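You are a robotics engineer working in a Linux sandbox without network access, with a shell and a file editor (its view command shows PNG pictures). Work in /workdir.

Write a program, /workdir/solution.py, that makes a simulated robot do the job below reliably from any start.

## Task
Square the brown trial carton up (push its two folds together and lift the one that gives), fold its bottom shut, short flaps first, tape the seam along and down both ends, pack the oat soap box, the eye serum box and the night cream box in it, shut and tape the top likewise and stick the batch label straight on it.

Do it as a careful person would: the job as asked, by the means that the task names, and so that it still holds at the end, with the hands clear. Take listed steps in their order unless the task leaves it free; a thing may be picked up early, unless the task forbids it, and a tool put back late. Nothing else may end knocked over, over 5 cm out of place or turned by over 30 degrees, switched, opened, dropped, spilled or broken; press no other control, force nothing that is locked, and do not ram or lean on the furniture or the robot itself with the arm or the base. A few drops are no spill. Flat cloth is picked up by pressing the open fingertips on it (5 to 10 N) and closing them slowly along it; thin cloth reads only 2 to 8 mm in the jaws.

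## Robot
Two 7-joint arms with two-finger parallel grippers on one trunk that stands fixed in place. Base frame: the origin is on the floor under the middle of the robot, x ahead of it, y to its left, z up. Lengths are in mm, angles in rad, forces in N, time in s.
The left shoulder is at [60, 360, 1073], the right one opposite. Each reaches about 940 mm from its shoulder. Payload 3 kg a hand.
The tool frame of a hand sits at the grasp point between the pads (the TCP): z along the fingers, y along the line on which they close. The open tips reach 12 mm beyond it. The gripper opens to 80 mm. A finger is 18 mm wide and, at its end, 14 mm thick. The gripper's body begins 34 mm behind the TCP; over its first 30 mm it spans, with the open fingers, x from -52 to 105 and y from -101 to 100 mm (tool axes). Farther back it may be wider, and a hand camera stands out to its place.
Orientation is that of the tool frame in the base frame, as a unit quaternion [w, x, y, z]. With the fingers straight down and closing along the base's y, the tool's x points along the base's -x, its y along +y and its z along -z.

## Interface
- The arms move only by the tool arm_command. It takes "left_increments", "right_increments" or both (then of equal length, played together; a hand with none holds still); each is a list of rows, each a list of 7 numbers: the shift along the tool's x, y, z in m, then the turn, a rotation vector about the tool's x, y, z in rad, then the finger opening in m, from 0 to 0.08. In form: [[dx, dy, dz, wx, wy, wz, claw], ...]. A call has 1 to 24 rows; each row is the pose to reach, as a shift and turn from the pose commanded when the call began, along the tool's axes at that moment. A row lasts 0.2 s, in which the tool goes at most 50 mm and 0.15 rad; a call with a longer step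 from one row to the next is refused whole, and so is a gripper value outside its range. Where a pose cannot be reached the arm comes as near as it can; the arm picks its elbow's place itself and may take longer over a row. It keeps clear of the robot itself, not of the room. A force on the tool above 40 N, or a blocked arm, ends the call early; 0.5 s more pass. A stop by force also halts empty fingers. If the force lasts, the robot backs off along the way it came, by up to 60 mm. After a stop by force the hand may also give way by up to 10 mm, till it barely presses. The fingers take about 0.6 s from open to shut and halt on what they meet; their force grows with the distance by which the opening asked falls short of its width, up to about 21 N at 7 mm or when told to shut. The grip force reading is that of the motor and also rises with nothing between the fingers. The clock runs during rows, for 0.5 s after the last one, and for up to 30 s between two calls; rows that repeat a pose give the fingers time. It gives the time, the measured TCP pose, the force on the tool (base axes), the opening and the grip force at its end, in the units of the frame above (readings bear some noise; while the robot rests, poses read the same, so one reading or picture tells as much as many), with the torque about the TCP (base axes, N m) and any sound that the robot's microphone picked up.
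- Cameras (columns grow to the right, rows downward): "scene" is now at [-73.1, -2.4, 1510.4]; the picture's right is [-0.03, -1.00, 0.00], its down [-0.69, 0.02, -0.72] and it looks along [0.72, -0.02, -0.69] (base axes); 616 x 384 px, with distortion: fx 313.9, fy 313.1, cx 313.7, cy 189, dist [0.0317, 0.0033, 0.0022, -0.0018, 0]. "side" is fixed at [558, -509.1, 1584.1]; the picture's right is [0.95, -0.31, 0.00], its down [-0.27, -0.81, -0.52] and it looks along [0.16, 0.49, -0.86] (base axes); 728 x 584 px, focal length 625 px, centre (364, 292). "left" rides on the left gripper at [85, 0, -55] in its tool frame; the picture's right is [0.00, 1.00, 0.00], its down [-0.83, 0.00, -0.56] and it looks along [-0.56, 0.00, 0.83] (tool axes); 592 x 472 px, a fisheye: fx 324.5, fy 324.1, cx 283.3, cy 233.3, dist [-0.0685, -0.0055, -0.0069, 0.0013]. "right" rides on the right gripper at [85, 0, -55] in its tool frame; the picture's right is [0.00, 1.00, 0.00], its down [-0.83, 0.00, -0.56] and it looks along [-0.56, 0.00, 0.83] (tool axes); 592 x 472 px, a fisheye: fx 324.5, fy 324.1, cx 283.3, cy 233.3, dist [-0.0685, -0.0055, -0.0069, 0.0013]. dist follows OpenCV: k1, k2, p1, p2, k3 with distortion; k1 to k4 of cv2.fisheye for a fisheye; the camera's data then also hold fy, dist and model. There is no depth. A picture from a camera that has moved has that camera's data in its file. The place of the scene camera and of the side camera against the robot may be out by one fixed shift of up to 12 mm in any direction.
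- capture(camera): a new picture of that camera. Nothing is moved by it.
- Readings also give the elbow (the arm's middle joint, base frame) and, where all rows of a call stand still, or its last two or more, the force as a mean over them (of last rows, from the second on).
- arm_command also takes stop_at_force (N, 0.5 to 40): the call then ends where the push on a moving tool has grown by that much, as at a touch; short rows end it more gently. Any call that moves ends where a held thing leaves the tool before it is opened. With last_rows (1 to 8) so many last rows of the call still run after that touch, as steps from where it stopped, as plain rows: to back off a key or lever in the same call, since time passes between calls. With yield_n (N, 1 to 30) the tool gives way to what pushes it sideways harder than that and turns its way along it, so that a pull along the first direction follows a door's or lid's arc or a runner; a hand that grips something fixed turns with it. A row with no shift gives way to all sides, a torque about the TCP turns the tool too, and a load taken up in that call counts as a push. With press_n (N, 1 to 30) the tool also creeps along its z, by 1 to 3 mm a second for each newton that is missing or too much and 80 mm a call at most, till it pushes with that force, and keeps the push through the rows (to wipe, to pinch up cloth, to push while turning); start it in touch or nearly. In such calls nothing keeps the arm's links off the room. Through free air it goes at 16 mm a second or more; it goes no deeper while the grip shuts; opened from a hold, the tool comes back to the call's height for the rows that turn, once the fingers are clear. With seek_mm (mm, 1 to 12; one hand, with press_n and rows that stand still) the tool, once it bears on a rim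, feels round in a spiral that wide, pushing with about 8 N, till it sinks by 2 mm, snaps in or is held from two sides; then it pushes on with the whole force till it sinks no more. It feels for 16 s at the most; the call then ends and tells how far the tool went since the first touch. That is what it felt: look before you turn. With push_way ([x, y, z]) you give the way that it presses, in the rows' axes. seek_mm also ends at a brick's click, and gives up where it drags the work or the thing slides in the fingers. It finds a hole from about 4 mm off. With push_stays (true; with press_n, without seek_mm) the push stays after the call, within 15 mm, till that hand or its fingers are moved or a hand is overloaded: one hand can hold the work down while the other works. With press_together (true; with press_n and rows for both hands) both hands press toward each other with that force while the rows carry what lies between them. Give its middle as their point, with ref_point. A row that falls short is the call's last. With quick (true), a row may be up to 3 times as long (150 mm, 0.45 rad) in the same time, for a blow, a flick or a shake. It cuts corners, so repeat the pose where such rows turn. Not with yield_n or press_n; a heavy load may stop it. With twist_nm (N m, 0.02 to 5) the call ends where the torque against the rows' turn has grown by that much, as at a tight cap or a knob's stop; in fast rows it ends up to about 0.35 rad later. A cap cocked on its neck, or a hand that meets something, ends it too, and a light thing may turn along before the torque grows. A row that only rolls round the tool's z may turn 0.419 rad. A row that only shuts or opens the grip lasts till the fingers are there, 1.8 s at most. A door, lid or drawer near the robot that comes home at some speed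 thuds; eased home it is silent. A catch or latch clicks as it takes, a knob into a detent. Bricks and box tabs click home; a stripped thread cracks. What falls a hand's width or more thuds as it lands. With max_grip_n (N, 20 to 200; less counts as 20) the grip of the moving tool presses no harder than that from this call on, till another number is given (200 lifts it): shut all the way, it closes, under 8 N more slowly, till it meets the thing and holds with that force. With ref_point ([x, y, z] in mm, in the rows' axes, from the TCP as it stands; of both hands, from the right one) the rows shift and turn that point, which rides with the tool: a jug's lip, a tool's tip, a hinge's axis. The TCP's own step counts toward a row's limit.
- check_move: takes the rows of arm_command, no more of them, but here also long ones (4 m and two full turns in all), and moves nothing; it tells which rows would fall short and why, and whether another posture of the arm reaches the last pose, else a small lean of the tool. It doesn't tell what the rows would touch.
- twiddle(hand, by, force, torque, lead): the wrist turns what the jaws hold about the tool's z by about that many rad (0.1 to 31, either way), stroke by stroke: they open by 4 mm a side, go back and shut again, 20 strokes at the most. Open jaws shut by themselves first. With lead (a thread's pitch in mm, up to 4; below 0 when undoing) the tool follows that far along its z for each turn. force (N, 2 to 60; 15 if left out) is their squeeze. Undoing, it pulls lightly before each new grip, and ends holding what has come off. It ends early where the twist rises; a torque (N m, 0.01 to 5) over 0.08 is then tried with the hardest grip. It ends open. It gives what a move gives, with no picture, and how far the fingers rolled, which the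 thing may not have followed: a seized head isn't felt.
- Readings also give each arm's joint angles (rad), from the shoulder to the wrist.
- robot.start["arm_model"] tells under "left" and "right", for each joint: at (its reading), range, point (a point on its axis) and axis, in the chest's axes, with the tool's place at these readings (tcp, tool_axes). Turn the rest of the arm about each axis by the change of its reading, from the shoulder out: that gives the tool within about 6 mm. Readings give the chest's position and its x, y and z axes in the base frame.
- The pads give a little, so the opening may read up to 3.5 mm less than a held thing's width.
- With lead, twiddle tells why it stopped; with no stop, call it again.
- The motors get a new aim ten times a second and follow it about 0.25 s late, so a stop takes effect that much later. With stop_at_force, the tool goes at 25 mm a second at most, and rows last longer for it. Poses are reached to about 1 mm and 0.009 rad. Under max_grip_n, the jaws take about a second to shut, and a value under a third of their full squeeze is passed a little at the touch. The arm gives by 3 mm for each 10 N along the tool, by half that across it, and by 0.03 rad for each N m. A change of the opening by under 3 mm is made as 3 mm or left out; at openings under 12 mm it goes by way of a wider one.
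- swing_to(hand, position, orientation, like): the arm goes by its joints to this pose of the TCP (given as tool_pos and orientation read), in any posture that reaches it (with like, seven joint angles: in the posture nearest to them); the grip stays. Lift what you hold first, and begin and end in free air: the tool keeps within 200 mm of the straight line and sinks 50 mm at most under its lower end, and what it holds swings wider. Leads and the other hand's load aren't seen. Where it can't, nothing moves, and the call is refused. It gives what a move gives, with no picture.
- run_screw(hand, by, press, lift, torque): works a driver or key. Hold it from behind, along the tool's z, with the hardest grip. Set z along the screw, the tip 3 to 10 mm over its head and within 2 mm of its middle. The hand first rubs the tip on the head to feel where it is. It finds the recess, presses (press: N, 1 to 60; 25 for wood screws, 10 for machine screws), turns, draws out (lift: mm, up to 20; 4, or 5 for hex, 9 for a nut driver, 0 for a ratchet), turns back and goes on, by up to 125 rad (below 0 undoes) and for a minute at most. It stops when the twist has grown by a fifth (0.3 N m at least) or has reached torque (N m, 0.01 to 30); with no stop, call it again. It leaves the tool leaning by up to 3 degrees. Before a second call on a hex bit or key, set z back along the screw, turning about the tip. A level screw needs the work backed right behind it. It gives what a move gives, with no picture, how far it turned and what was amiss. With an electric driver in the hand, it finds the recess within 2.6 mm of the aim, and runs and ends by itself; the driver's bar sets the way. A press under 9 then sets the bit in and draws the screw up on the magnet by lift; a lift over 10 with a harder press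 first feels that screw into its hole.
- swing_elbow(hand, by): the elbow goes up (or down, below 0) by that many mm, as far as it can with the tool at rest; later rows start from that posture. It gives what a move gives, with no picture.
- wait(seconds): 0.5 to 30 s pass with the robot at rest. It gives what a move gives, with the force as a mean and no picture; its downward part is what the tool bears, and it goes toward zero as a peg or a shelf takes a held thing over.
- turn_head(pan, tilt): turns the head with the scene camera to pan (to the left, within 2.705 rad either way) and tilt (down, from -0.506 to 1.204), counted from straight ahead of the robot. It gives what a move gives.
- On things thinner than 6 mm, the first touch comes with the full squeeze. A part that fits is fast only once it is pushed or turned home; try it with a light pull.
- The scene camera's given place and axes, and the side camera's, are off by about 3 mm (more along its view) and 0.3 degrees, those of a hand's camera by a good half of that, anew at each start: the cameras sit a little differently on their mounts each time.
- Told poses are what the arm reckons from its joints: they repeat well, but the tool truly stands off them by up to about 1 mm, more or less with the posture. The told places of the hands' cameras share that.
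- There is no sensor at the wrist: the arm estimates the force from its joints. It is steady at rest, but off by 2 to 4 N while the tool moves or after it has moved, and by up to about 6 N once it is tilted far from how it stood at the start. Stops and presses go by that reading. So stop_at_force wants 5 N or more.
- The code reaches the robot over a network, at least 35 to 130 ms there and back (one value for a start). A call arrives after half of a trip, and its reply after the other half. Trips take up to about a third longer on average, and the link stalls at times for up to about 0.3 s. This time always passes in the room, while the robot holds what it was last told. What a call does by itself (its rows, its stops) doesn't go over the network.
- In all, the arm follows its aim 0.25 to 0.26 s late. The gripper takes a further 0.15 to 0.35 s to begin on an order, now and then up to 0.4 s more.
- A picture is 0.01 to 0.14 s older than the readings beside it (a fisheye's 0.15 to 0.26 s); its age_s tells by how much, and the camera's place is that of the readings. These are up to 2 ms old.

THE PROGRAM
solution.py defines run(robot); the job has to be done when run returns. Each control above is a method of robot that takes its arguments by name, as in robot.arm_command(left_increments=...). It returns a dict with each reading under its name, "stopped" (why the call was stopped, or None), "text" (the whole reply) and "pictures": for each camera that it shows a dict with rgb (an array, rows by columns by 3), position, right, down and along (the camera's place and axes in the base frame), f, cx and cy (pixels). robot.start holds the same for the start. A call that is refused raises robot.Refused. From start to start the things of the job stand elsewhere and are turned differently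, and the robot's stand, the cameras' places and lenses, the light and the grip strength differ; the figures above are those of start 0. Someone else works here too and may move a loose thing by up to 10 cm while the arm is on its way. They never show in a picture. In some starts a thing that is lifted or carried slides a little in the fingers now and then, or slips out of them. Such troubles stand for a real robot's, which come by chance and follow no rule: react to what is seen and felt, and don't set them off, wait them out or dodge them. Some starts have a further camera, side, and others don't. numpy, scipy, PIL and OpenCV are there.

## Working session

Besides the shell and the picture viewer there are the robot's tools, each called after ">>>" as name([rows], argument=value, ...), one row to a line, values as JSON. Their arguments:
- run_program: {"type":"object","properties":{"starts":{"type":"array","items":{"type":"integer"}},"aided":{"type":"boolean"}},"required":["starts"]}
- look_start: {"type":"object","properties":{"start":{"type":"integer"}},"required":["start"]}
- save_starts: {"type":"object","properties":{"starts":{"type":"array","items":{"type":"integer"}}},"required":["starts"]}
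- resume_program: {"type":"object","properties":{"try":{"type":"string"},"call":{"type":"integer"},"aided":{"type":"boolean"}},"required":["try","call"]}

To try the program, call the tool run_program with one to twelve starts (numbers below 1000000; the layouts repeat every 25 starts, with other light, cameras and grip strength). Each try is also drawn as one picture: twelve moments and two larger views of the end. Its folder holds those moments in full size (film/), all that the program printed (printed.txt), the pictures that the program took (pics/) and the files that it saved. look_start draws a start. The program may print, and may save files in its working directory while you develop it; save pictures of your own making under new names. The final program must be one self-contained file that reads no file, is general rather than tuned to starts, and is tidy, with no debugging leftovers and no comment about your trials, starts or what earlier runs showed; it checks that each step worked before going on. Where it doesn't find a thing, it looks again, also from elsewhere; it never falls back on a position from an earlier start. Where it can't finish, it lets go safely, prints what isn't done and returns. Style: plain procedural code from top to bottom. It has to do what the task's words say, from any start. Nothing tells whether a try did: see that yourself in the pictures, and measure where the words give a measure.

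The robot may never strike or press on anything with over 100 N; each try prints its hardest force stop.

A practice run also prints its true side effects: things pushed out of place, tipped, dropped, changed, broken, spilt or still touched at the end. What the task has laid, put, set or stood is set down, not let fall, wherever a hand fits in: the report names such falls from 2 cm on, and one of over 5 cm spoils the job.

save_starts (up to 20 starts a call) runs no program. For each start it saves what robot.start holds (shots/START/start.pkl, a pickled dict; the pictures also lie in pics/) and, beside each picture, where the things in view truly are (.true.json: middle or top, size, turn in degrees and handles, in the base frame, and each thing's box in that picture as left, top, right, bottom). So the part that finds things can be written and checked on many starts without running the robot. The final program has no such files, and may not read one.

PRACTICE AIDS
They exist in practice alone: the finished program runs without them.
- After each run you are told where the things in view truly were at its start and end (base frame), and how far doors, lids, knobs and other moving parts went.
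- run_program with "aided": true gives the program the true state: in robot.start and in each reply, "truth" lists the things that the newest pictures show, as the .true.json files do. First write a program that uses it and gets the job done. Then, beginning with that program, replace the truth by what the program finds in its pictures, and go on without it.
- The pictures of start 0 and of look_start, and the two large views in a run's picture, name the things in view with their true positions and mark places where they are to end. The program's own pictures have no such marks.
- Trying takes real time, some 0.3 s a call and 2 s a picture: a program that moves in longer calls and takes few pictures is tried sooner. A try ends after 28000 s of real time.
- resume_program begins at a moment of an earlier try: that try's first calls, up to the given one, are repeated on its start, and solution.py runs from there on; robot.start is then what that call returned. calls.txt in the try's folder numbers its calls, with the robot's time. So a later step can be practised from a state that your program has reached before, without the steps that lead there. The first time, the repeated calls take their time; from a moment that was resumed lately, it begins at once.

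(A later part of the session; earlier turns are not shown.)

>>> resume_program(try="068_start7", call=455, aided=true)

```text
start 7: the program ran to its end; ended at 1244 s after 101 calls; force stops 0; side effects: none; picture: runs/069_start7/film.png
truly, at the start (base frame, mm): brown trial carton middle [714.0, 208.0, 732.0], turned -89.0 degrees; oat soap box middle [626.0, -235.0, 745.0], turned -31.0 degrees; brown trial carton inside top [669.0, 207.0, 808.0], turned -89.0 degrees; eye serum box middle [840.0, -171.0, 747.0], turned -99.0 degrees; night cream box middle [629.0, -118.0, 750.0], turned -146.0 degrees; batch label middle [713.0, 453.0, 805.0], turned -94.0 degrees; brown trial carton left bottom flap middle [628.0, 241.0, 738.0], turned to 0.0 degrees (shut 90.0, open 0.0); brown trial carton front bottom flap middle [625.0, 206.0, 732.0], turned to 0.0 degrees (shut 90.0, open 0.0); brown trial carton left wall middle [713.0, 243.0, 738.0], turned to 2.0 degrees (shut 90.0, open 0.0); label feeder middle [739.0, 451.0, 767.0], turned -94.0 degrees; brown trial carton back bottom flap middle [628.0, 56.0, 741.0], turned to 0.0 degrees (shut 90.0, open 0.0); brown trial carton left top flap middle [798.0, 245.0, 738.0], turned to 0.0 degrees (shut 90.0, open 0.0); brown trial carton front top flap middle [803.0, 210.0, 732.0], turned to 0.0 degrees (shut 90.0, open 0.0); brown trial carton back wall middle [717.0, 59.0, 741.0], turned to 178.0 degrees (shut 90.0, open 0.0)
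truly, at the end (base frame, mm): brown trial carton middle [784.0, 0.0, 782.0], turned -92.0 degrees; oat soap box middle [605.0, -359.0, 745.0], turned 1.0 degrees; batch label middle [713.0, 453.0, 805.0], turned -94.0 degrees; label feeder middle [739.0, 451.0, 767.0], turned -94.0 degrees; blue tape gun middle [760.0, 666.0, 759.0], turned 11.0 degrees; brown trial carton back top flap middle [668.0, -1.0, 833.0], turned to 90.2 degrees (shut 90.0, open 0.0); brown trial carton left wall middle [710.0, 112.0, 782.0], turned to 88.1 degrees (shut 90.0, open 0.0); brown trial carton front top flap middle [745.0, 1.0, 833.0], turned to 90.3 degrees (shut 90.0, open 0.0); brown trial carton right top flap middle [704.0, -74.0, 829.0], turned to 90.0 degrees (shut 90.0, open 0.0); brown trial carton left top flap middle [710.0, 73.0, 829.0], turned to 90.0 degrees (shut 90.0, open 0.0); brown trial carton back wall middle [630.0, 0.0, 782.0], turned to 91.9 degrees (shut 90.0, open 0.0)
truly, parts that move: brown trial carton left bottom flap turns from 90 (shut) to 0 (open) degrees: 0 at the start, 0 to 90.2 on the way, 89.8 at the end; brown trial carton front bottom flap turns from 90 (shut) to 0 (open) degrees: 0 at the start, 0 to 90.3 on the way, 90 at the end; brown trial carton left wall turns from 90 (shut) to 0 (open) degrees: 2 at the start, 2 to 88.1 on the way, 88.1 at the end; brown trial carton back bottom flap turns from 90 (shut) to 0 (open) degrees: 0 at the start, 0 to 90.3 on the way, 90 at the end; brown trial carton left top flap turns from 90 (shut) to 0 (open) degrees: 0 at the start, 0 to 151.4 on the way, 90 at the end; brown trial carton front top flap turns from 90 (shut) to 0 (open) degrees: 0 at the start, -74.4 to 90.3 on the way, 90.3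 at the end; brown trial carton back wall turns from 90 (shut) to 0 (open) degrees: 178 at the start, 91.9 to 178 on the way, 91.9 at the end; brown trial carton right bottom flap turns from 90 (shut) to 0 (open) degrees: 90.5 at the start, 89.8 to 90.5 on the way, 89.8 at the end

END @556 t=1244.0 real=326
```

```bash
cd /workdir; ./lg | cut -c1-150 | sed 's/ R \[[^]]*\]//; s/| inside.*//' | grep -v "white\|  gun \[" | tail -120
```

```text
STEP 18 tape the top @455 t=1013
> take_gun @455 t=1013
    [deep] @464 l [711.9 639.3 743.3] e[0.1 0.2 0.1] F[ 0.6 -0.9  0.9] g40.0
    [gun up] @468 l [711.4 638.7 769.2] e[-0.4 -0.4 -0.8] F[-0.4  0.3 -2.8] g21.8
        gun in hand [-50.2  17.6 -15.8] [array([ 43.3,   0. , -15.8])]
    fit [653.6  54.5  38.2] 0.964
    T  @475 bt=44 bw=92 ft=44 lt=89 lw=88 rt=88 rw=88 | mid [656.  56. 782.] az 38.1 
> tack_flaps @475 t=1050
    [hold] @477 r [592.7   6.1 847.7] e[1.7 1.  9.7] F[-2.  -3.4 16.9] g68.5
    T  @478 bb=90 bt=90 bw=92 fb=90 ft=90 lb=90 lt=90 rb=90 rt=90 rw=88 
    roller @480 [ 21.8   0.4 855.2] e [-0.3  0.4 -0.4] F [ 1.3 -3.9] M 0.45 T 0.05 g21.8 
    roller @481 [ 21.    0.3 847.3] e [-1.   0.3  1.7] F [ 4.1 -2.1] M 0.14 T -0.15 g21.8 
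    roller @482 [ 21.    0.2 847.1] e [-3.1  0.2  4.5] F [2.2 1.9] M -0.38 T -0.65 g21.8 rip
    roller @483 [ 97.7   0.3 845.3] e [-6.4  0.3  8.1] F [-0.1  5.8] M -1.12 T -1.29 g21.8 rip
    roller @484 [129.5   0.2 820.3] e [-0.6  0.2 -0.1] F [ 1.5 -7.1] M 0.27 T -0.01 g21.8 rip
    roller @485 [125.9   1.5 822.5] e [ 7.4  1.5 -2.8] F [ 8.2 -4.5] M 1.16 T 0.96 g22.2 rip
    roller @486 [125.1   1.7 782.3] e [ 6.7  1.7 -3.1] F [ 6.  -5.1] M 1.01 T 0.86 g22.6 rip rip snap rip
    T  @487 bb=90 bt=90 bw=92 fb=90 ft=90 lb=90 lt=90 rb=90 rt=90 rw=88 
   ** 488 heard: snap
    roller @488 [123.6   1.2 781.4] e [ 6.1  1.2 -1.8] F [ 7.5 -7. ] M 1.13 T 0.73 g22.2 snap
    roller @489 [140.7  -0.7 896.9] e [ 0.3 -0.7  0.2] F [ 2.9 -6.3] M 0.30 T 0.12 g22.6 
        gun in hand [-51.4  15.9 -15.8] [array([ 42.8,   1.2, -16.3])]
    T tacked @492 bb=90 bt=90 bw=92 fb=90 ft=90 lb=90 lt=90 lw=88 rb=90 rt=90 rw=88 | mid [655.5  56.  782. ] az 37.9
> tape_seam @492 t=1083
    [side] @494 r [693.5   1.6 849.1] e[ 0.4 -0.3  9.7] F[-8.7 -3.9 20.5] g0.0
    T  @495 bb=90 bt=90 bw=92 fb=90 ft=90 lb=90 lt=90 lw=88 rb=90 rt=90 rw=88 | mid [656.  56. 782.] az 38.1
    roller @496 [-140.4   -0.3  884.9] e [ 1.4 -0.3 -0.6] F [ 0.7 -4.3] M 0.11 T 0.10 g22.2 
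    roller @497 [-136.9    0.7  778.1] e [1.4 0.7 0.5] F [ 2.2 -3.9] M 0.23 T 0.14 g22.2 
    roller @498 [-123.1   -0.9  776.9] e [-2.5 -0.9 -0.2] F [-0.2 -5.4] M -0.38 T -0.42 g21.8 
    roller @499 [-121.2   -1.1  777. ] e [-7.4 -1.1  0.2] F [-3.1 -3.8] M -0.81 T -1.07 g21.8 rip
    roller @500 [-116.4   -0.8  776.7] e [-9.4 -0.8  0.1] F [-4.7 -5.6] M -1.10 T -1.32 g22.2 
    roller @501 [-116.    -0.   831.5] e [-9.  -0.  -0.1] F [-2.7 -5.7] M -1.07 T -1.23 g22.2 snap rip rip
    roller @503 [-108.3    0.2  853.6] e [ 1.5  0.2 -0.7] F [ 0.8 -3.7] M 0.39 T 0.19 g21.8 
    roller @504 [ -7.7   0.2 847.4] e [-4.9  0.2  7.2] F [1.1 4.1] M -0.62 T -1.07 g21.8 rip rip rip rip
    T  @505 bb=90 bt=90 bw=92 fb=90 ft=90 lb=90 lt=90 lw=88 rb=90 rt=90 rw=88 | mid [657.5  57.  782. ] az 37.5
    roller @506 [ 97.7   0.1 846.2] e [-6.5  0.1  8.9] F [0.2 4.5] M -1.13 T -1.38 g21.8 rip rip rip
    roller @507 [132.1   0.7 819.2] e [ 2.   0.7 -1.2] F [ 2.8 -5.3] M 0.58 T 0.40 g21.8 rip rip
    roller @508 [126.2   0.7 822.1] e [ 7.7  0.7 -3.2] F [10.4 -5. ] M 1.29 T 1.10 g22.6 rip
    roller @509 [121.6   0.2 826.6] e [ 7.7  0.2 -3.8] F [11.1 -7. ] M 1.43 T 1.22 g22.9 
    roller @510 [121.5   1.4 786.6] e [ 7.6  1.4 -3.8] F [ 8.  -4.9] M 1.32 T 1.22 g22.9 rip snap rip
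    T  @511 bb=90 bt=90 bw=92 fb=90 ft=90 lb=90 lt=90 lw=88 rb=90 rt=90 rw=88 | mid [657.5  57.  782. ] az 37.5
   ** 512 heard: snap
    roller @512 [119.1   1.1 784.1] e [ 7.   1.1 -3.1] F [ 9.5 -5.4] M 1.23 T 0.89 g22.9 snap
    roller @513 [140.5  -0.5 896.9] e [ 0.1 -0.5  0.1] F [ 1.8 -4.1] M 0.19 T -0.02 g22.9 
        gun in hand [-53.8  12.9 -15.5] [array([ 40.8,   3.3, -16.3])]
> lay_gun_down @515 t=1132
STEP 19 slide the carton clear @525 t=1158
    fit [658.4  57.8  37.9] 0.977
    T  @529 bt=90 bw=92 ft=90 lt=90 rt=90 rw=88 
    [vice] @536 l [755.8 135.1 821. ] e[ 3.1  3.8 -0.6] F[9.8 5.  0. ] g70.3
    [vice] @536 r [561.1 -16.3 821.5] e[-3.  -0.7 -0.1] F[-11.6  -5.5   1.5] g69.9
    T  @537 bb=90 bt=90 bw=92 ft=90 lt=90 lw=88 rt=90 rw=88 | mid [659.  59. 782.] az 36.7 
    [slid] @538 l [706.3 123.1 821.2] e[ 1.3  3.6 -0.4] F[-0.9  8.2  3.1] g69.9
    [slid] @538 r [ 705.7 -123.3  821.3] e[ 0.7 -3.8 -0.3] F[-3.4 -7.7  0.4] g69.9
    T  @539 bb=90 bt=90 bw=92 ft=90 lt=90 lw=88 rt=90 rw=88 | mid [707.   0. 782.] az 88.5 
    fit [706.5   1.1  88.9] 0.974
    T  @547 bt=90 bw=92 ft=90 lt=90 rt=90 
STEP 20 take the label @547 t=1222
   !! 556 ['left hand out of reach, approached as far as the arm can: row 15 (row 15: joint 6 at its end (1 is at the shoulder); short by 2.0 mm and 0
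    TROUBLE take_label a move was stopped (out of reach)
DEV EXC 556     ~~~~~~^^^^^^^^^^^^^^^^^^^^^^^^^^^^^^^^^^^^^^^^^^^^^^
  File "solution.py", line 223, in follow
    need(why is None, f"a move was stopped ({why})")
    ~~~~^^^^^^^^^^^^^^^^^^^^^^^^^^^^^^^^^^^^^^^^^^^^
  File "solution.py", line 168, in need
    raise RuntimeError(trouble)
RuntimeError: a move was stopped (out of reach)

END @556 t=1244.0 real=326
```

```bash
cd /workdir; ls; ls src runs | head -120; wc -l src/*.py; cat lg
```

```text
__pycache__
dev
lg
pics
runs
shots
solution.py
src
start0
runs:
003_start0
004_start0
005_start0
006_start2
007_start2
008_start2
009_start2
010_start0
011_start0
012_start2
013_start2
014_start2
015_start2
016_start0
017_start0
018_start0
019_start0
020_start2
021_start2
022_start2
023_start2
024_start2
025_start2
026_start2
027_start2
028_start2
029_start2
030_start2
031_start2
032_start2
033_start2
034_start2
035_start2
036_start2
037_start2
038_start2
039_start0
040_start0
041_start20
042_start20
043_start20
044_start20
045_start20
046_start20
047_start20
048_start20
049_start20
050_start20
051_start20
052_start20
053_start20
054_start20
055_start20
056_start20
057_start0
057_start7
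058_start0
058_start7
059_start0
060_start0
061_start0
062_start0
063_start0
064_start0
065_start0
066_start14
066_start7
067_start7
068_start7
069_start7

src:
a_motion.py
arms.py
b_vision.py
c_boxes.py
d_erect.py
e_tape.py
f_pack.py
g_label.py
mk.py
off.py
overlay.py
trace.txt
z_run.py
  276 src/a_motion.py
   52 src/arms.py
  321 src/b_vision.py
  149 src/c_boxes.py
  360 src/d_erect.py
  219 src/e_tape.py
   41 src/f_pack.py
   58 src/g_label.py
   21 src/mk.py
   33 src/off.py
   91 src/overlay.py
   67 src/z_run.py
 1688 total
#!/bin/bash
d=$(ls -d /workdir/runs/${1:-[0-9]}* | tail -1); sed 's/| C \[[^|]*//; s/ [blfr]t=-\?[01]\b//g' $d/log.txt
```

```bash
cd /workdir/src; cat a_motion.py
```

```text
"""Erects, tapes, packs, shuts and labels a carton with two arms.

Lengths are in mm and angles in degrees, in the base frame. A pose is (position, rotation matrix).
A step that cannot be finished raises RuntimeError; run() then lets go and says what is left.
"""
import itertools
import re

import cv2
import numpy as np
from scipy.spatial.transform import Rotation

HANDS = ("left", "right")
X, Y, UP = np.eye(3)
TABLE = 730.0
TIP = 12.6                        # from the TCP to the ends of the fingers
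LENGTH, WIDTH = 223.0, 153.0      # the carton, from the middle of a wall to that of the opposite one
WALL, FLAP, CARD = 101.0, 75.0, 3.0
END = (LENGTH + CARD) / 2         # from its middle to the outside of an end wall
FLAT = 372.0                      # the flat carton, from fold to fold
FEEDER_TOP = TABLE + 75
ROLLER = np.array([-191.5, -32.5, -16.4])      # the middle of the tape gun's roller, in the axes of the hand that holds it
SAG = 1.5                         # how far the gun's weight turns that hand when the gun is level
LEG = 58.0                        # how far the tape runs down each end wall
LABEL_OUT = -35.0                 # from the seam to the middle of the label
BOXES = {"oat soap box": ("orange", (80.0, 52.0, 30.0)),
         "eye serum box": ("teal", (100.0, 34.0, 34.0)),
         "night cream box": ("purple", (52.0, 52.0, 40.0))}
# How a box is packed: its side of the seam, how far from the seam its middle and the TCP go, the tilt of the hand
# and the height at which its foot is let go.
STOWED = {"oat soap box": (1, 32.0, 24.0, -30.0, TABLE + 4),
          "night cream box": (-1, 45.0, 28.0, -27.0, TABLE + 9),
          "eye serum box": (1, 20.0, 20.0, -30.0, TABLE + 43)}
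PARKED = {"oat soap box": 65.0, "night cream box": 155.0, "eye serum box": 255.0}      # from the table's front edge
BOTTOM_UP, UPRIGHT = 907.5, 834.0      # the height of the long flaps' hinges as the carton stands
SPREAD, FOLDED = -41.0, 44.0           # the angles to which the long flaps spring back
ELBOW_OUT = [-1.9, 0.83, 1.97, 2.27, -0.77, 1.36, 0.45]      # joint angles of an arm at rest
ELBOW_UP = [-0.15, -0.24, 0.0, 2.32, 0.0, 1.07, -0.15]

S = {}                            # the robot, its last reply, the poses and openings last asked, what is known


# ---------------------------------------------------------------- geometry

def vec(*numbers):
    return np.array(numbers, float)


def unit(v):
    return np.asarray(v, float) / np.linalg.norm(v)


def sin(degrees):
    return np.sin(np.radians(degrees))


def cos(degrees):
    return np.cos(np.radians(degrees))


def wrap(degrees, period=360.0):
    return (degrees + period / 2) % period - period / 2


def heading(degrees):
    return vec(cos(degrees), sin(degrees), 0)


def azimuth(v):
    return np.degrees(np.arctan2(v[1], v[0]))


def level(p, z):
    return vec(p[0], p[1], z)


def turned(axis, degrees):
    return Rotation.from_rotvec(unit(axis) * np.radians(degrees)).as_matrix()


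def axes(z, x):
    """Tool orientation with the fingers along z and the camera on the side of x."""
    z = unit(z)
    x = unit(x - z * np.dot(x, z))
    return np.column_stack([x, np.cross(z, x), z])


def facing(way, tilt=0.0):
    """Fingers down and the camera toward the azimuth way; the wrist leans that way by tilt."""
    return axes(-UP * cos(tilt) - heading(way) * sin(tilt), heading(way))


def by_tip(p, r):
    """The pose that has the ends of the fingers at p."""
    return p - TIP * r[:, 2], r


def shoulder(hand):
    return S["chest"] + vec(60, 360 if hand == "left" else -360, 0)


def in_reach(hand, pose):
    back = shoulder(hand) - (pose[0] - 207 * pose[1][:, 2])
    along = back @ pose[1][:, 2]
    return np.hypot(along, np.sqrt(back @ back - along ** 2) - 88) < 703


def roll_of(hand, pose):
    """How far the wrist is rolled from the middle of its range."""
    lean = Rotation.align_vectors([-UP], [pose[1][:, 2]])[0].as_matrix()
    middle = azimuth(pose[0] - shoulder(hand)) + (135 if hand == "left" else 225)
    return wrap(azimuth(lean @ pose[1][:, 0]) - middle), middle, Rotation.from_matrix(lean.T).as_rotvec()


def can_take(hand, pose):
    return in_reach(hand, pose) and abs(roll_of(hand, pose)[0]) < 155


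def drawn_back(pose, by):
    return pose[0] - by * pose[1][:, 2], pose[1]


def drawn_in(hand, pose):
    """The pose itself, or the first one toward the shoulder, at the same height, that the arm reaches."""
    while not in_reach(hand, pose):
        pose = pose[0] + 5 * unit((shoulder(hand) - pose[0]) * [1, 1, 0]), pose[1]
    return pose


def lattice(x0, x1, y0, y1, z0, z1):
    lines = [np.linspace(a, b, 2 + int(abs(b - a) / 14)) for a, b in ((x0, x1), (y0, y1), (z0, z1))]
    return np.stack(np.meshgrid(*lines), -1).reshape(-1, 3)


def hand_points(pose, opening):
    """Points that fill a hand: its body, the block behind it, the camera, the flange and the fingers."""
    parts = [(-20, 20, -101, 101, -105, -34), (-53, -30, -16, 16, -82, -44), (76, 111, -13, 13, -80, -48),
             (-44, 44, -44, 44, -150, -110)]
    for side in (-1, 1):
        parts += [(-9, 9, side * opening / 2, side * (opening / 2 + 14), -8, TIP),
                  (-9, 9, side * opening / 2, side * (opening / 2 + 27), -34, -15)]
    return pose[0] + np.vstack([lattice(*part) for part in parts]) @ pose[1].T


def room(points, blocks):
    """How far points stay from upright blocks, each given as (middle of its foot, azimuth, size)."""
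    return min([(np.abs((points - p - UP * size[2] / 2) @ turned(UP, yaw)) - vec(*size) / 2).max(1).min()
                for p, yaw, size in blocks], default=np.inf)


# ---------------------------------------------------------------- moving

def measured(hand):
    w, x, y, z = S["last"][hand + "_orientation"]
    return vec(*S["last"][hand + "_tool_pos"]), Rotation.from_quat([x, y, z, w]).as_matrix()


def force(hand):
    return vec(*S["last"][hand + "_wrist_force"])


def gap(hand):
    return S["last"][hand + "_finger_gap"]


def need(good, trouble):
    if not good:
        raise RuntimeError(trouble)


def blend(a, b, t):
    turn = Rotation.from_matrix(a[1].T @ b[1]).as_rotvec()
    return a[0] + (b[0] - a[0]) * t, a[1] @ Rotation.from_rotvec(turn * t).as_matrix()


def rows_for(paths, step, turn):
    """Cuts each hand's list of poses into the same number of short steps."""
    dense = {hand: [] for hand in paths}
    at = {hand: S["aim"][hand] for hand in paths}
    for k in range(max(map(len, paths.values()))):
        goal = {hand: path[min(k, len(path) - 1)] for hand, path in paths.items()}
        count = max(max(np.linalg.norm(goal[hand][0] - at[hand][0]) / step,
                        Rotation.from_matrix(at[hand][1].T @ goal[hand][1]).magnitude() / turn) for hand in paths)
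        count = max(1, int(np.ceil(count - 1e-6)))
        for hand in paths:
            dense[hand] += [blend(at[hand], goal[hand], (i + 1) / count) for i in range(count)]
        at = goal
    return dense


def attempt(paths, step=40.0, turn=0.13, claw=None, **options):
    """Moves hands through lists of poses, in step with each other. Returns why they stopped early, or None."""
    if claw is not None:
        S["claw"].update({hand: float(np.clip(claw, 0, 80)) for hand in paths})
    dense = rows_for(paths, step, turn)
    for first in range(0, len(next(iter(dense.values()))), 24):
        part = {hand: [S["aim"][hand]] + poses[first:first + 24] for hand, poses in dense.items()}
        rows = {hand + "_increments": [
            [*map(float, poses[0][1].T @ (p - poses[0][0]) / 1000),
             *map(float, Rotation.from_matrix(poses[0][1].T @ r).as_rotvec()), S["claw"][hand] / 1000]
            for p, r in poses[1:]] for hand, poses in part.items()}
        S["last"] = S["robot"].arm_command(**rows, **options)
        S["sounds"] += re.findall(r"\w+", " ".join(re.findall(r"heard:(.*)", S["last"]["text"])))
        why = S["last"]["stopped"] or ("out of reach" if "out of reach" in S["last"]["text"] else None)
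        for hand, poses in part.items():
            if why and "lies on the row's line" in why:
                row = int(re.search(r"row (\d+)", why).group(1))
                near = poses[max(0, row - 3):row + 1]
                fine = [blend(a, b, t) for a, b in zip(near, near[1:]) for t in np.linspace(0, 1, 41)]
                S["aim"][hand] = min(fine, key=lambda pose: np.linalg.norm(pose[0] - measured(hand)[0]))
            else:
                S["aim"][hand] = measured(hand) if why or "press_n" in options else poses[-1]
        if why:
            for hand in HANDS:
                if hand not in paths and "force" in why:
                    S["aim"][hand] = measured(hand)
            return why
    return None


def follow(paths, **options):
    why = attempt(paths, **options)
    need(why is None, f"a move was stopped ({why})")


def move(hand, p=None, r=None, **options):
    aim = S["aim"][hand]
    follow({hand: [(aim[0] if p is None else p, aim[1] if r is None else r)]}, **options)


def shift(hand, by, **options):
    move(hand, S["aim"][hand][0] + by, **options)


def both(pairs, **options):
    """Moves the two hands through a list of (left pose, right pose)."""
    follow({"left": [pair[0] for pair in pairs], "right": [pair[1] for pair in pairs]}, **options)


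def feel(hand, p, newtons=6.0):
    """Moves slowly toward p. Tells whether the hand met something on the way."""
    why = attempt({hand: [(p, S["aim"][hand][1])]}, step=5, stop_at_force=newtons)
    need(why is None or "force" in why, f"a move was stopped ({why})")
    return why is not None


def pause(seconds):
    S["last"] = S["robot"].wait(seconds=seconds)


def route(hand, pose, height):
    """Poses that lead up to a height, across and down to a pose, rolling the wrist the way that it can go."""
    start = S["aim"][hand]
    ends = [(level(p, max(p[2], height)), r) for p, r in (start, pose)]
    (roll0, middle0, lean0), (roll1, middle1, lean1) = roll_of(hand, ends[0]), roll_of(hand, ends[1])
    way0, way1 = middle0 + roll0, middle1 + roll1
    across = [(ends[0][0] + (ends[1][0] - ends[0][0]) * t,
               Rotation.from_rotvec(lean0 + (lean1 - lean0) * t).as_matrix() @ facing(way0 + (way1 - way0) * t))
              for t in (0.25, 0.5, 0.75)]
    return [*[drawn_in(hand, stop) for stop in (ends[0], *across, ends[1])], pose]


def travel(hand, pose, height, **options):
    follow({hand: route(hand, pose, height)}, **options)


def travel_both(pair, height, **options):
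    follow({hand: route(hand, pose, height) for hand, pose in zip(HANDS, pair)}, **options)


def rest(*hands, posture=ELBOW_UP):
    """Takes hands out of the way and brings their arms back to the same posture each time."""
    poses = {hand: (vec(520, 430 if hand == "left" else -430, 1080), facing(180)) for hand in hands}
    follow({hand: route(hand, pose, 1050) for hand, pose in poses.items()})
    for hand, (p, _) in poses.items():
        S["last"] = S["robot"].swing_to(hand=hand, position=p.tolist(), orientation=[0.0, 0.0, 1.0, 0.0], like=posture)
```

```bash
cd /workdir/src; cat b_vision.py
```

```text
# ---------------------------------------------------------------- seeing

def project(picture, points):
    """Pixel places (column, row) of points, and whether they lie in the picture."""
    d = points - picture["position"]
    x, y, z = d @ picture["right"], d @ picture["down"], d @ picture["along"]
    k = picture.get("dist", np.zeros(5))
    if picture.get("model") == "fisheye":
        r = np.maximum(np.hypot(x, y), 1e-9)
        a = np.minimum(np.arctan2(r, z), 1.4)
        scale = a * (1 + k[0] * a**2 + k[1] * a**4 + k[2] * a**6 + k[3] * a**8) / r
        u, v = x * scale, y * scale
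        clear = (a < 0.93) & (v < 0.24)      # inside the lens's circle and above the hand's own fingers
    else:
        x, y = np.clip(x / np.maximum(z, 1e-3), -3, 3), np.clip(y / np.maximum(z, 1e-3), -3, 3)
        r2 = x * x + y * y
        scale = 1 + k[0] * r2 + k[1] * r2**2 + k[4] * r2**3
        u = x * scale + 2 * k[2] * x * y + k[3] * (r2 + 2 * x * x)
        v = y * scale + k[2] * (r2 + 2 * y * y) + 2 * k[3] * x * y
        clear = z > 0
    column, row = picture["f"] * u + picture["cx"], picture.get("fy", picture["f"]) * v + picture["cy"]
    rows, columns = picture["rgb"].shape[:2]
    return column, row, clear & (column >= 1) & (column < columns - 2) & (row >= 1) & (row < rows - 2)


def colours_at(picture, points):
    column, row, seen = project(picture, points)
    return cv2.remap(picture["rgb"], column.astype(np.float32), row.astype(np.float32), cv2.INTER_LINEAR), seen


def snapshot(camera):
    """A new picture, with the colour that the grey table has in it."""
    if camera != "scene":
        pause(0.5)
    picture = dict(S["robot"].capture(camera=camera)["pictures"][camera])
    if camera == "right":
        picture["position"] = picture["position"] - S["aim"]["right"][1] @ S["camera error"]
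    return with_grey(picture)


def with_grey(picture):
    xs, ys = np.meshgrid(np.arange(610, 900, 4.0), np.arange(-550, 850, 4.0))
    rgb, seen = colours_at(picture, np.dstack([xs, ys, np.full_like(xs, TABLE)]))
    rgb = rgb[seen & (rgb.min(2) > 70)].astype(float)
    tint = 1 - rgb.min(1) / rgb.max(1)
    dull = rgb[tint <= np.percentile(tint, 10) + 0.08] if len(rgb) > 200 else np.full((1, 3), 150.0)
    picture["grey"] = np.median(dull, axis=0)
    return picture


def chart(picture, origin, across, along, size, grain):
    """The picture redrawn on a plane round origin: columns run across, rows along, grain mm to a cell."""
    us, vs = [np.arange(-half, half + grain / 2, grain) for half in size]
    points = origin + us[None, :, None] * across + vs[:, None, None] * along
    rgb, seen = colours_at(picture, points)
    rgb = (cv2.GaussianBlur(rgb.astype(np.float32), (0, 0), 0.8) + 4) / (picture["grey"] + 4)
    return {"eye": vec(*picture["position"]), "points": points, "seen": seen, "grain": grain, "across": across,
            "along": along, "light": rgb.mean(2), "red": np.log(rgb[..., 0] / rgb[..., 1]),
            "yellow": np.log(rgb[..., 1] / rgb[..., 2])}


def from_above(picture, middle, size, grain, z=TABLE):
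    """A chart of the level plane z, round the place where middle shows against that plane."""
    eye = vec(*picture["position"])
    return chart(picture, eye + (middle - eye) * (z - eye[2]) / (middle[2] - eye[2]), X, Y, size, grain)


def tinted(view, colour):
    red, yellow, lit = view["red"], view["yellow"], view["seen"] & (view["light"] > 0.16)
    return lit & {"brown": (red * 0.5 + yellow * 0.87 > 0.22) & (yellow > 0.15) & (red > 0.05),
                  "orange": (red > 0.2) & (red - 0.5 * yellow > 0.1) & (yellow > 0.08),
                  "teal": (red < -0.2) & (yellow > 0.3 * red),
                  "purple": (yellow < -0.17) & (red > 0.06),
                  "blue": (yellow < -0.12) & (red < -0.07) & (yellow < 0.45 * red),
                  "pale": (np.hypot(red, yellow) > 0.09) & (view["light"] > 1.05),
                  "grey": np.hypot(red, yellow) < 0.15,
                  "white": (np.hypot(red, yellow) < 0.2) & (view["light"] > 1.2)}[colour]


def patches(view, mask, join=0.0, least=100.0):
    """The parts of a mask, largest first; those less than join apart count as one."""
    mask = cv2.morphologyEx(mask.astype(np.uint8), cv2.MORPH_OPEN, np.ones((2, 2), np.uint8))
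    size = 2 * int(join / view["grain"] / 2) + 1
    count, labels = cv2.connectedComponents(
        cv2.dilate(mask, cv2.getStructuringElement(cv2.MORPH_ELLIPSE, (size, size))))
    areas = np.bincount(labels[mask > 0], minlength=count) * view["grain"] ** 2
    return [(labels == k) & (mask > 0) for k in np.argsort(-areas) if k and areas[k] >= least]


def filled(mask):
    """The convex outline of a mask, filled."""
    hull = cv2.convexHull(cv2.findNonZero(mask.astype(np.uint8)))
    return cv2.fillConvexPoly(np.zeros(mask.shape, np.uint8), hull, 1) > 0


def raised(view, point, z):
    """Where the line of sight through a point of a chart passes the height z."""
    return view["eye"] + (point - view["eye"]) * (z - view["eye"][2]) / (point[2] - view["eye"][2])


def shadow(view, parts):
    """The cells of a chart that convex parts, each given by its corners, would hide."""
    eye, corner = view["eye"], view["points"][0, 0]
    normal = np.cross(view["across"], view["along"])
    image = np.zeros(view["seen"].shape, np.uint8)
    for part in parts:
        d = part - eye
        d = eye - corner + d * ((corner - eye) @ normal / (d @ normal))[:, None]
        cells = np.clip(np.column_stack([d @ view["across"], d @ view["along"]]) / view["grain"], -9000, 9000)
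        cv2.fillConvexPoly(image, cv2.convexHull(np.round(cells * 16).astype(np.int32)), 255, cv2.LINE_AA, 4)
    return cv2.erode(image, np.ones((3, 3), np.uint8)) / np.float32(510) + image / np.float32(510)


def fit(view, mask, trusted, shape, guess, blurs=(12, 5, 2)):
    """The numbers for which shape(*numbers) best covers a mask, and the share of the two that then agrees."""
    numbers, target = vec(*guess), mask.astype(np.float32)
    for blur in blurs:
        def misfit(values):
            return cv2.GaussianBlur((shadow(view, shape(*values)) - target) * trusted, (0, 0),
                                    blur / view["grain"])[::2, ::2].ravel()
        for _ in range(8):
            now = misfit(numbers)
            slopes = np.column_stack([(misfit(numbers + d) - now) / 0.7 for d in 0.7 * np.eye(len(numbers))])
            change = -np.linalg.solve(slopes.T @ slopes + 1e-3 * np.eye(len(numbers)), slopes.T @ now)
            numbers += change / max(1.0, np.abs(change).max() / (2 * blur))
            if np.abs(change).max() < 0.04 * blur:
                break
    drawn = shadow(view, shape(*numbers)) > 0.5
    return numbers, (drawn & mask & trusted).sum() / max(1, ((drawn | mask) & trusted).sum())


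def block(x, y, yaw, size, bottom=TABLE):
    """The corners of an upright block."""
    return np.array([vec(x, y, bottom + c * size[2]) + heading(yaw) * a * size[0] + heading(yaw + 90) * b * size[1]
                     for a in (-0.5, 0.5) for b in (-0.5, 0.5) for c in (0, 1)])


def over_table(view, margin=8.0):
    points = view["points"]
    return view["seen"] & (points[..., 0] > S["front"] + margin) & (points[..., 1] > S["edge"] + margin)


def look_down(hand, p, height, way=180.0):
    """A picture of the hand's camera from above p, or from as near to there as the arm reaches."""
    travel(hand, drawn_in(hand, (level(p, height), facing(way))), height)
    return snapshot(hand)


def overview(picture):
    return chart(picture, vec(760, 150, TABLE), X, Y, (300, 800), 3.0)


def table_edges(picture):
    """The x of the table's front edge and the y of its right edge."""
    view = overview(picture)
    bare = tinted(view, "grey") & (view["light"] > 0.6)
    xs, ys = view["points"][0, :, 0], view["points"][:, 0, 1]
    rise = np.cumsum(bare[(ys > -330) & (ys < 620)].mean(0)[::-1] - 0.22)[::-1]
    front = xs[np.argmax(rise)]
    rise = np.cumsum(bare[ys < 0][:, (xs > front + 20) & (xs < front + 300)].mean(1)[::-1] - 0.4)[::-1]
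    return front, ys[np.argmax(rise)]


def spot_box(picture, name):
    """Roughly where a box lies, from a picture of the whole table; None if it does not show."""
    colour, size = BOXES[name]
    view = overview(picture)
    mask = tinted(view, colour) & over_table(view, -10) & (view["points"][..., 0] < 990)
    found = [raised(view, view["points"][part].mean(0), TABLE + 0.8 * size[2]) for part in patches(view, mask, 30, 400)]
    found = [p for p in found if p[1] < S["edge"] + 750]
    return found[0] if found else None


def locate_box(picture, name, near):
    """A box as (middle of its foot, azimuth of its length, size as it lies); None if it does not show in full."""
    colour, (length, width, height) = BOXES[name]
    view = from_above(picture, level(near, TABLE + height), (200, 200), 1.25)
    found = patches(view, tinted(view, colour) & over_table(view, -30), 36, 300)
    if not found:
        return None
    parts = cv2.connectedComponents((found[0] | tinted(view, "pale")).astype(np.uint8))[1]
    mask = filled(np.isin(parts, parts[found[0]]))
    middle = raised(view, view["points"][mask].mean(0), TABLE + height / 2)
    (_, _), (a, b), slant = cv2.minAreaRect(cv2.findNonZero(mask.astype(np.uint8)))
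    tries = []
    for size, doubt in (((length, width, height), 0.0), ((length, height, width), 0.03)):
        for more in (0, 45, 90, 135) if length == width else (90 * (a < b),):
            (x, y, yaw), share = fit(view, mask, view["seen"], lambda x, y, yaw: [block(x, y, yaw, size)],
                                     (*middle[:2], slant + more), (5, 2))
            if view["seen"][shadow(view, [block(x, y, yaw, size)]) > 0.5].mean() > 0.9:
                tries.append((share - doubt, (vec(x, y, TABLE), yaw, size)))
        if tries and max(share for share, _ in tries) > 0.9:
            break
    share, box = max(tries, key=lambda result: result[0], default=(0, None))
    return box if share > 0.8 else None


def carton_mask(view, near, within):
    """The brown patch that is the carton, with its holes and slits closed."""
    around = np.linalg.norm(view["points"][..., :2] - near[:2], axis=2) < within
    brown = (tinted(view, "brown") & over_table(view) & around).astype(np.uint8)
    size = 2 * int(4 / view["grain"]) + 1
    brown = cv2.morphologyEx(brown, cv2.MORPH_CLOSE, np.ones((size, size), np.uint8))
    found = patches(view, brown, 0, 8000)
    if not found:
        return None
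    outline = cv2.findContours(found[0].astype(np.uint8), cv2.RETR_EXTERNAL, cv2.CHAIN_APPROX_SIMPLE)[0]
    return cv2.drawContours(np.zeros(brown.shape, np.uint8), outline, -1, 1, -1) > 0


def locate_flat(picture):
    """The middle of the flat carton and the azimuth from its right fold to its left; None if it does not show."""
    view = overview(picture)
    mask = carton_mask(view, vec(720, S["edge"] + 550), 520)
    if mask is None:
        return None
    middle = view["points"][mask].mean(0)
    slant = wrap(cv2.minAreaRect(cv2.findNonZero(mask.astype(np.uint8)))[2], 90) + 90
    view = chart(picture, middle, X, Y, (230, 260), 2.0)
    mask = carton_mask(view, middle, 260)
    if mask is None:
        return None
    size = (FLAT, WALL + 2 * FLAP - 1, 8)
    (x, y, yaw), share = fit(view, mask, over_table(view), lambda x, y, yaw: [block(x, y, yaw, size)],
                             (*middle[:2], slant))
    return (vec(x, y, TABLE), yaw) if share > 0.9 else None


def look_from(hand, eye, way=0.0, tilt=-21.0):
    """A picture taken with the hand's camera at eye; by default it looks straight down."""
    r = facing(way, tilt)
    pose = drawn_in(hand, (eye - r @ vec(85, 0, -55), r))
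    travel(hand, pose, max(pose[0][2] - 60, S["clear"]))
    return snapshot(hand)


def fit_carton(picture, corners, guess):
    """Fits the outline of corners(x, y, ...) to that of the carton against the bare table. None if it does not fit."""
    view = chart(picture, vec(720, guess[1], TABLE), X, Y, (180, 380), 1.6)
    trusted = over_table(view, 14) & (view["points"][..., 0] < 872) & (view["points"][..., 1] > S["edge"] + 115)
    found = patches(view, tinted(view, "brown") & trusted, 8, 8000)
    if not found:
        return None
    numbers, share = fit(view, filled(found[0]), trusted, lambda *values: [corners(*values)], guess, (24, 10, 4, 2))
    print("    fit", numbers, round(share, 3)); said()  #DEV
    return numbers if share > 0.96 else None


def lying_tube(x, y, yaw, angle):
    """The corners of the open carton on its side, its end walls at an angle to the table."""
    lean = (WIDTH * cos(angle) / 2) * heading(yaw)
    bottom = block(x, y, yaw, (LENGTH + CARD - 1, WALL + 2 * FLAP - 4, 0))
    return np.vstack([bottom + lean, bottom - lean + UP * (WIDTH * sin(angle) + CARD)])


def lying_carton(x, y, yaw):
    """The corners of the carton on its side, with its bottom shut and its open top toward the robot."""
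    return block(*(vec(x, y, 0) + (FLAP - CARD) / 2 * heading(yaw + 90))[:2], yaw,
                 (LENGTH + CARD, WALL + FLAP + 1, WIDTH + CARD))


def standing_carton(x, y, yaw, hinge, long=0.0, short=0.0):
    """The corners of the carton on one end, with the long and short flaps at its other end bent in by these angles."""
    return np.vstack([block(x, y, yaw, (LENGTH + CARD, WIDTH + CARD, hinge - TABLE)),
                      block(x, y, yaw, (LENGTH - 1, WIDTH + CARD - 2 * FLAP * sin(long), 0), hinge + FLAP * cos(long)),
                      block(x, y, yaw, (LENGTH + CARD - 2 * FLAP * sin(short), WIDTH - 5, 0), hinge - 4 + FLAP * cos(short))])


def blue_parts(x, y, yaw):
    """The corners of the tape gun's handle and hub; (x, y) is where the hand takes the handle."""
    hub = vec(x, y, TABLE + 55) + 88 * heading(yaw) + 25.5 * heading(yaw + 90)
    return [block(*(vec(x, y, 0) - 37 * heading(yaw))[:2], yaw, (127, 21, 30), TABLE + 16),
            np.array([hub + 36 * heading(way) for way in range(0, 360, 20)])]


def locate_gun(picture, least=0.8):
    """Where the tape gun's handle is to be taken, and its azimuth toward the roll; None if it does not show."""
    view = chart(picture, vec(750, S["edge"] + 980, TABLE + 50), X, Y, (260, 280), 1.25)
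    mask = tinted(view, "blue")
    parts = [filled(part) for part in patches(view, mask, 4, 1500)[:4]]
    for hub, handle in itertools.permutations(parts, 2):
        p, q = view["points"][hub].mean(0), view["points"][handle].mean(0)
        stretch = [max(size) / min(size) for size in (cv2.minAreaRect(cv2.findNonZero(part.astype(np.uint8)))[1]
                                                      for part in (hub, handle))]
        if stretch[0] < 1.6 < stretch[1] and 100 < np.linalg.norm(p - q) < 160:
            yaw = azimuth(p - q) - 11.5
            (x, y, yaw), share = fit(view, hub | handle, view["seen"], blue_parts,
                                     (*(q + 37 * heading(yaw))[:2], yaw), (5, 2))
            print("    gun", vec(x, y, yaw), round(share, 2), true("blue tape gun"))  #DEV
            if share > least:
                return vec(x, y, TABLE), yaw
    return None


def white_oblong(view, size):
    """The middle and the azimuth, to within half a turn, of a white oblong in a level chart; None if there is none."""
    for part in patches(view, tinted(view, "white"), 0, 2000)[:4]:
        outline = cv2.findContours(part.astype(np.uint8), cv2.RETR_EXTERNAL, cv2.CHAIN_APPROX_SIMPLE)[0]
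        solid = cv2.drawContours(np.zeros(part.shape, np.uint8), outline, -1, 1, -1)
        mask = cv2.morphologyEx(solid, cv2.MORPH_OPEN, cv2.getStructuringElement(cv2.MORPH_ELLIPSE, (13, 13))) > 0
        if mask.any():
            _, (a, b), slant = cv2.minAreaRect(cv2.findNonZero(mask.astype(np.uint8)))
            middle = view["points"][filled(mask)].mean(0)
            (x, y, yaw), share = fit(view, filled(mask), view["seen"], lambda x, y, yaw: [block(x, y, yaw, size, middle[2])],
                                     (*middle[:2], slant + 90 * (a < b)), (4, 2))
            print("    white", vec(x, y, yaw), round(share, 2), true("batch label"))  #DEV
            if share > 0.85:
                return vec(x, y, middle[2]), yaw
    return None


def locate_label(picture):
    """The middle of the label on its feeder and the azimuth from its free end inward; None if it does not show."""
    view = chart(picture, vec(700, S["edge"] + 870, FEEDER_TOP), X, Y, (220, 220), 1.0)
    found = white_oblong(view, (100, 76, 0))
    if found is None:
        return None
    yaw = wrap(found[1], 180)
    return found[0] + 6 * heading(yaw), yaw
```

```bash
cd /workdir/src; cat c_boxes.py
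```

```text
# ---------------------------------------------------------------- the three boxes

def survey():
    """Finds the table's edges and, roughly, the boxes."""
    rest(*HANDS)
    S["last"] = S["robot"].turn_head(pan=0.0, tilt=0.8)
    picture = snapshot("scene")
    S["front"], S["edge"] = table_edges(picture)
    need(480 < S["front"] < 680 and S["edge"] < -250, "the table's edges were not found")
    print("   table", S["front"], S["edge"])  #DEV
    for name, (_, size) in BOXES.items():
        near = spot_box(picture, name)
        if near is not None:
            S["boxes"][name] = level(near, TABLE), 0.0, size


def note_box(picture, name, near):
    box = locate_box(picture, name, near)
    if box is not None:
        S["boxes"][name] = box
    print("    box", name, box and (box[0][:2], round(box[1]), box[2][1]), "true", true(name))  #DEV
    return box


def find_box(name):
    """Looks for a box where it was last, then where the head sees it, then all over the table's right part."""
    sweep = [vec(x, S["edge"] + y, TABLE) for y in (120, 300, 480) for x in (660, 820)]
    for near in [S["boxes"].get(name, [None])[0], "head", *sweep]:
        if isinstance(near, str):
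            rest("right")
            near = spot_box(snapshot("scene"), name)
        if near is not None and note_box(look_down("right", near, S["clear"]), name, near):
            return S["boxes"][name]
    raise RuntimeError(f"the {name} was not found")


def other_boxes(name):
    carton = [(*S["carton"], (LENGTH, WIDTH + 100, 178))] if "carton" in S else []
    return [box for other, box in S["boxes"].items() if other != name] + carton


def opening_for(box):
    return min(80.0, box[2][1] + 24)


def clearance(name, pose):
    """The room that the open right hand has at a pose, to the table and to the other boxes."""
    points = hand_points(pose, opening_for(S["boxes"][name]))
    return min(room(points, other_boxes(name)), 2 * (points[:, 2].min() - TABLE))


def grasps(name):
    """Ways to take a box across its width, the handiest first, as (pose, the same pose with the pads upright)."""
    p, yaw, size = S["boxes"][name]
    found = []
    for way, tilt, aside, off in itertools.product(yaw + np.arange(0, 360, 90 if size[0] == size[1] else 180),
                                                   range(-40, 31, 10), range(-18, 19, 6), (0, -0.25, 0.25)):
        at = p + UP * (size[2] - 9 + 0.1 * abs(tilt)) + heading(way) * off * size[0]
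        pose = at, turned(heading(way), aside) @ facing(way, tilt)
        if can_take("right", pose) and can_take("right", drawn_back(pose, 110)):
            spare = clearance(name, pose)
            cost = abs(tilt) / 4 + abs(aside) + 24 * abs(off) + abs(roll_of("right", pose)[0]) / 30
            found += [(cost + 3 * max(0, 12 - spare), pose, (at, facing(way, tilt)))] * int(spare > 2)
    return [(pose, upright) for _, pose, upright in sorted(found, key=lambda entry: entry[0])]


def holds_box(name):
    return abs(gap("right") - S["boxes"][name][2][1] + 1.5) < 4.5


def take_box(name, choose):
    """Picks a box up with the grasp that choose() names. Returns what choose() planned, or None if it failed."""
    box = S["boxes"][name]
    for _ in range(3):
        plan = choose(name)
        if plan is None:
            return None
        travel("right", drawn_back(plan[0], 110), S["clear"], claw=opening_for(box))
        before, box = box, note_box(snapshot("right"), name, box[0])
        if box is None:
            return None
        if np.linalg.norm(box[0] - before[0]) < 15 and abs(wrap(box[1] - before[1], 90)) < 10:
            break
    plan = choose(name)
    if plan is None:
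        return None
    travel("right", drawn_back(plan[0], 60), 0, step=20)
    if not feel("right", plan[0][0], 7):
        attempt({"right": [plan[0]]}, claw=box[2][1] - 7)
        if holds_box(name) and not attempt({"right": [(plan[0][0] + 48 * UP, plan[0][1])]}, step=12):
            if holds_box(name):
                print("    grip", S["last"]["right_gripper_force"])  #DEV
                S["held"]["right"] = name, plan[0]
                return plan
    release_box(name)
    return None


def release_box(name):
    S["held"]["right"] = None
    move("right", claw=opening_for(S["boxes"][name]))
    move("right", drawn_back(S["aim"]["right"], 110)[0], step=25)


def parking(name):
    """A grasp for a box and the pose that sets it down in a row along the table's right edge."""
    p, yaw, size = S["boxes"][name]
    body = lattice(-size[0] / 2, size[0] / 2, -size[1] / 2, size[1] / 2, 0, size[2])
    places = [vec(x, S["edge"] + 62, TABLE) for x in np.arange(S["front"] + 65, 930, 10)]
    places = sorted((place for place in places if room(body + place, other_boxes(name)) > 18),
                    key=lambda place: abs(place[0] - S["front"] - PARKED[name]))
    for pose, (at, upright) in grasps(name):
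        way = azimuth(upright[:, 0])
        for place in places:
            for turn in (turned(UP, 180 - way), turned(UP, -way)):
                put = place + turn @ (at - p), turn @ upright
                if can_take("right", put) and clearance(name, put) > 8:
                    return pose, put, place
    return None


def park_box(name):
    """Moves a box to the row along the table's right edge. Tells whether it lies there."""
    plan = take_box(name, parking)
    if plan:
        _, put, place = plan
        print("    park", name, plan[0][0], "lean", plan[0][1][:, 2] * 57, "->", place)  #DEV
        if not attempt({"right": route("right", (put[0] + 15 * UP, put[1]), put[0][2] + 48)}, step=25):
            attempt({"right": [(put[0] - 2 * UP, put[1])]}, step=5, stop_at_force=6)
            S["boxes"][name] = place, 0.0, S["boxes"][name][2]
        release_box(name)
    p, yaw, size = note_box(snapshot("right"), name, S["boxes"][name][0]) or find_box(name)
    return abs(p[1] - S["edge"] - 62) < 15 and abs(wrap(yaw, 90 if size[0] == size[1] else 180)) < 15


def park_boxes():
    """Sets the boxes aside, so that the carton has room."""
    for name in BOXES:
        find_box(name)
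    waiting = sorted(BOXES, key=lambda name: S["boxes"][name][0][1])
    for _ in range(12):
        name = waiting.pop(0)
        if not park_box(name):
            waiting.append(name)
        if not waiting:
            return rest("right")
    raise RuntimeError("the boxes could not be set aside")
```

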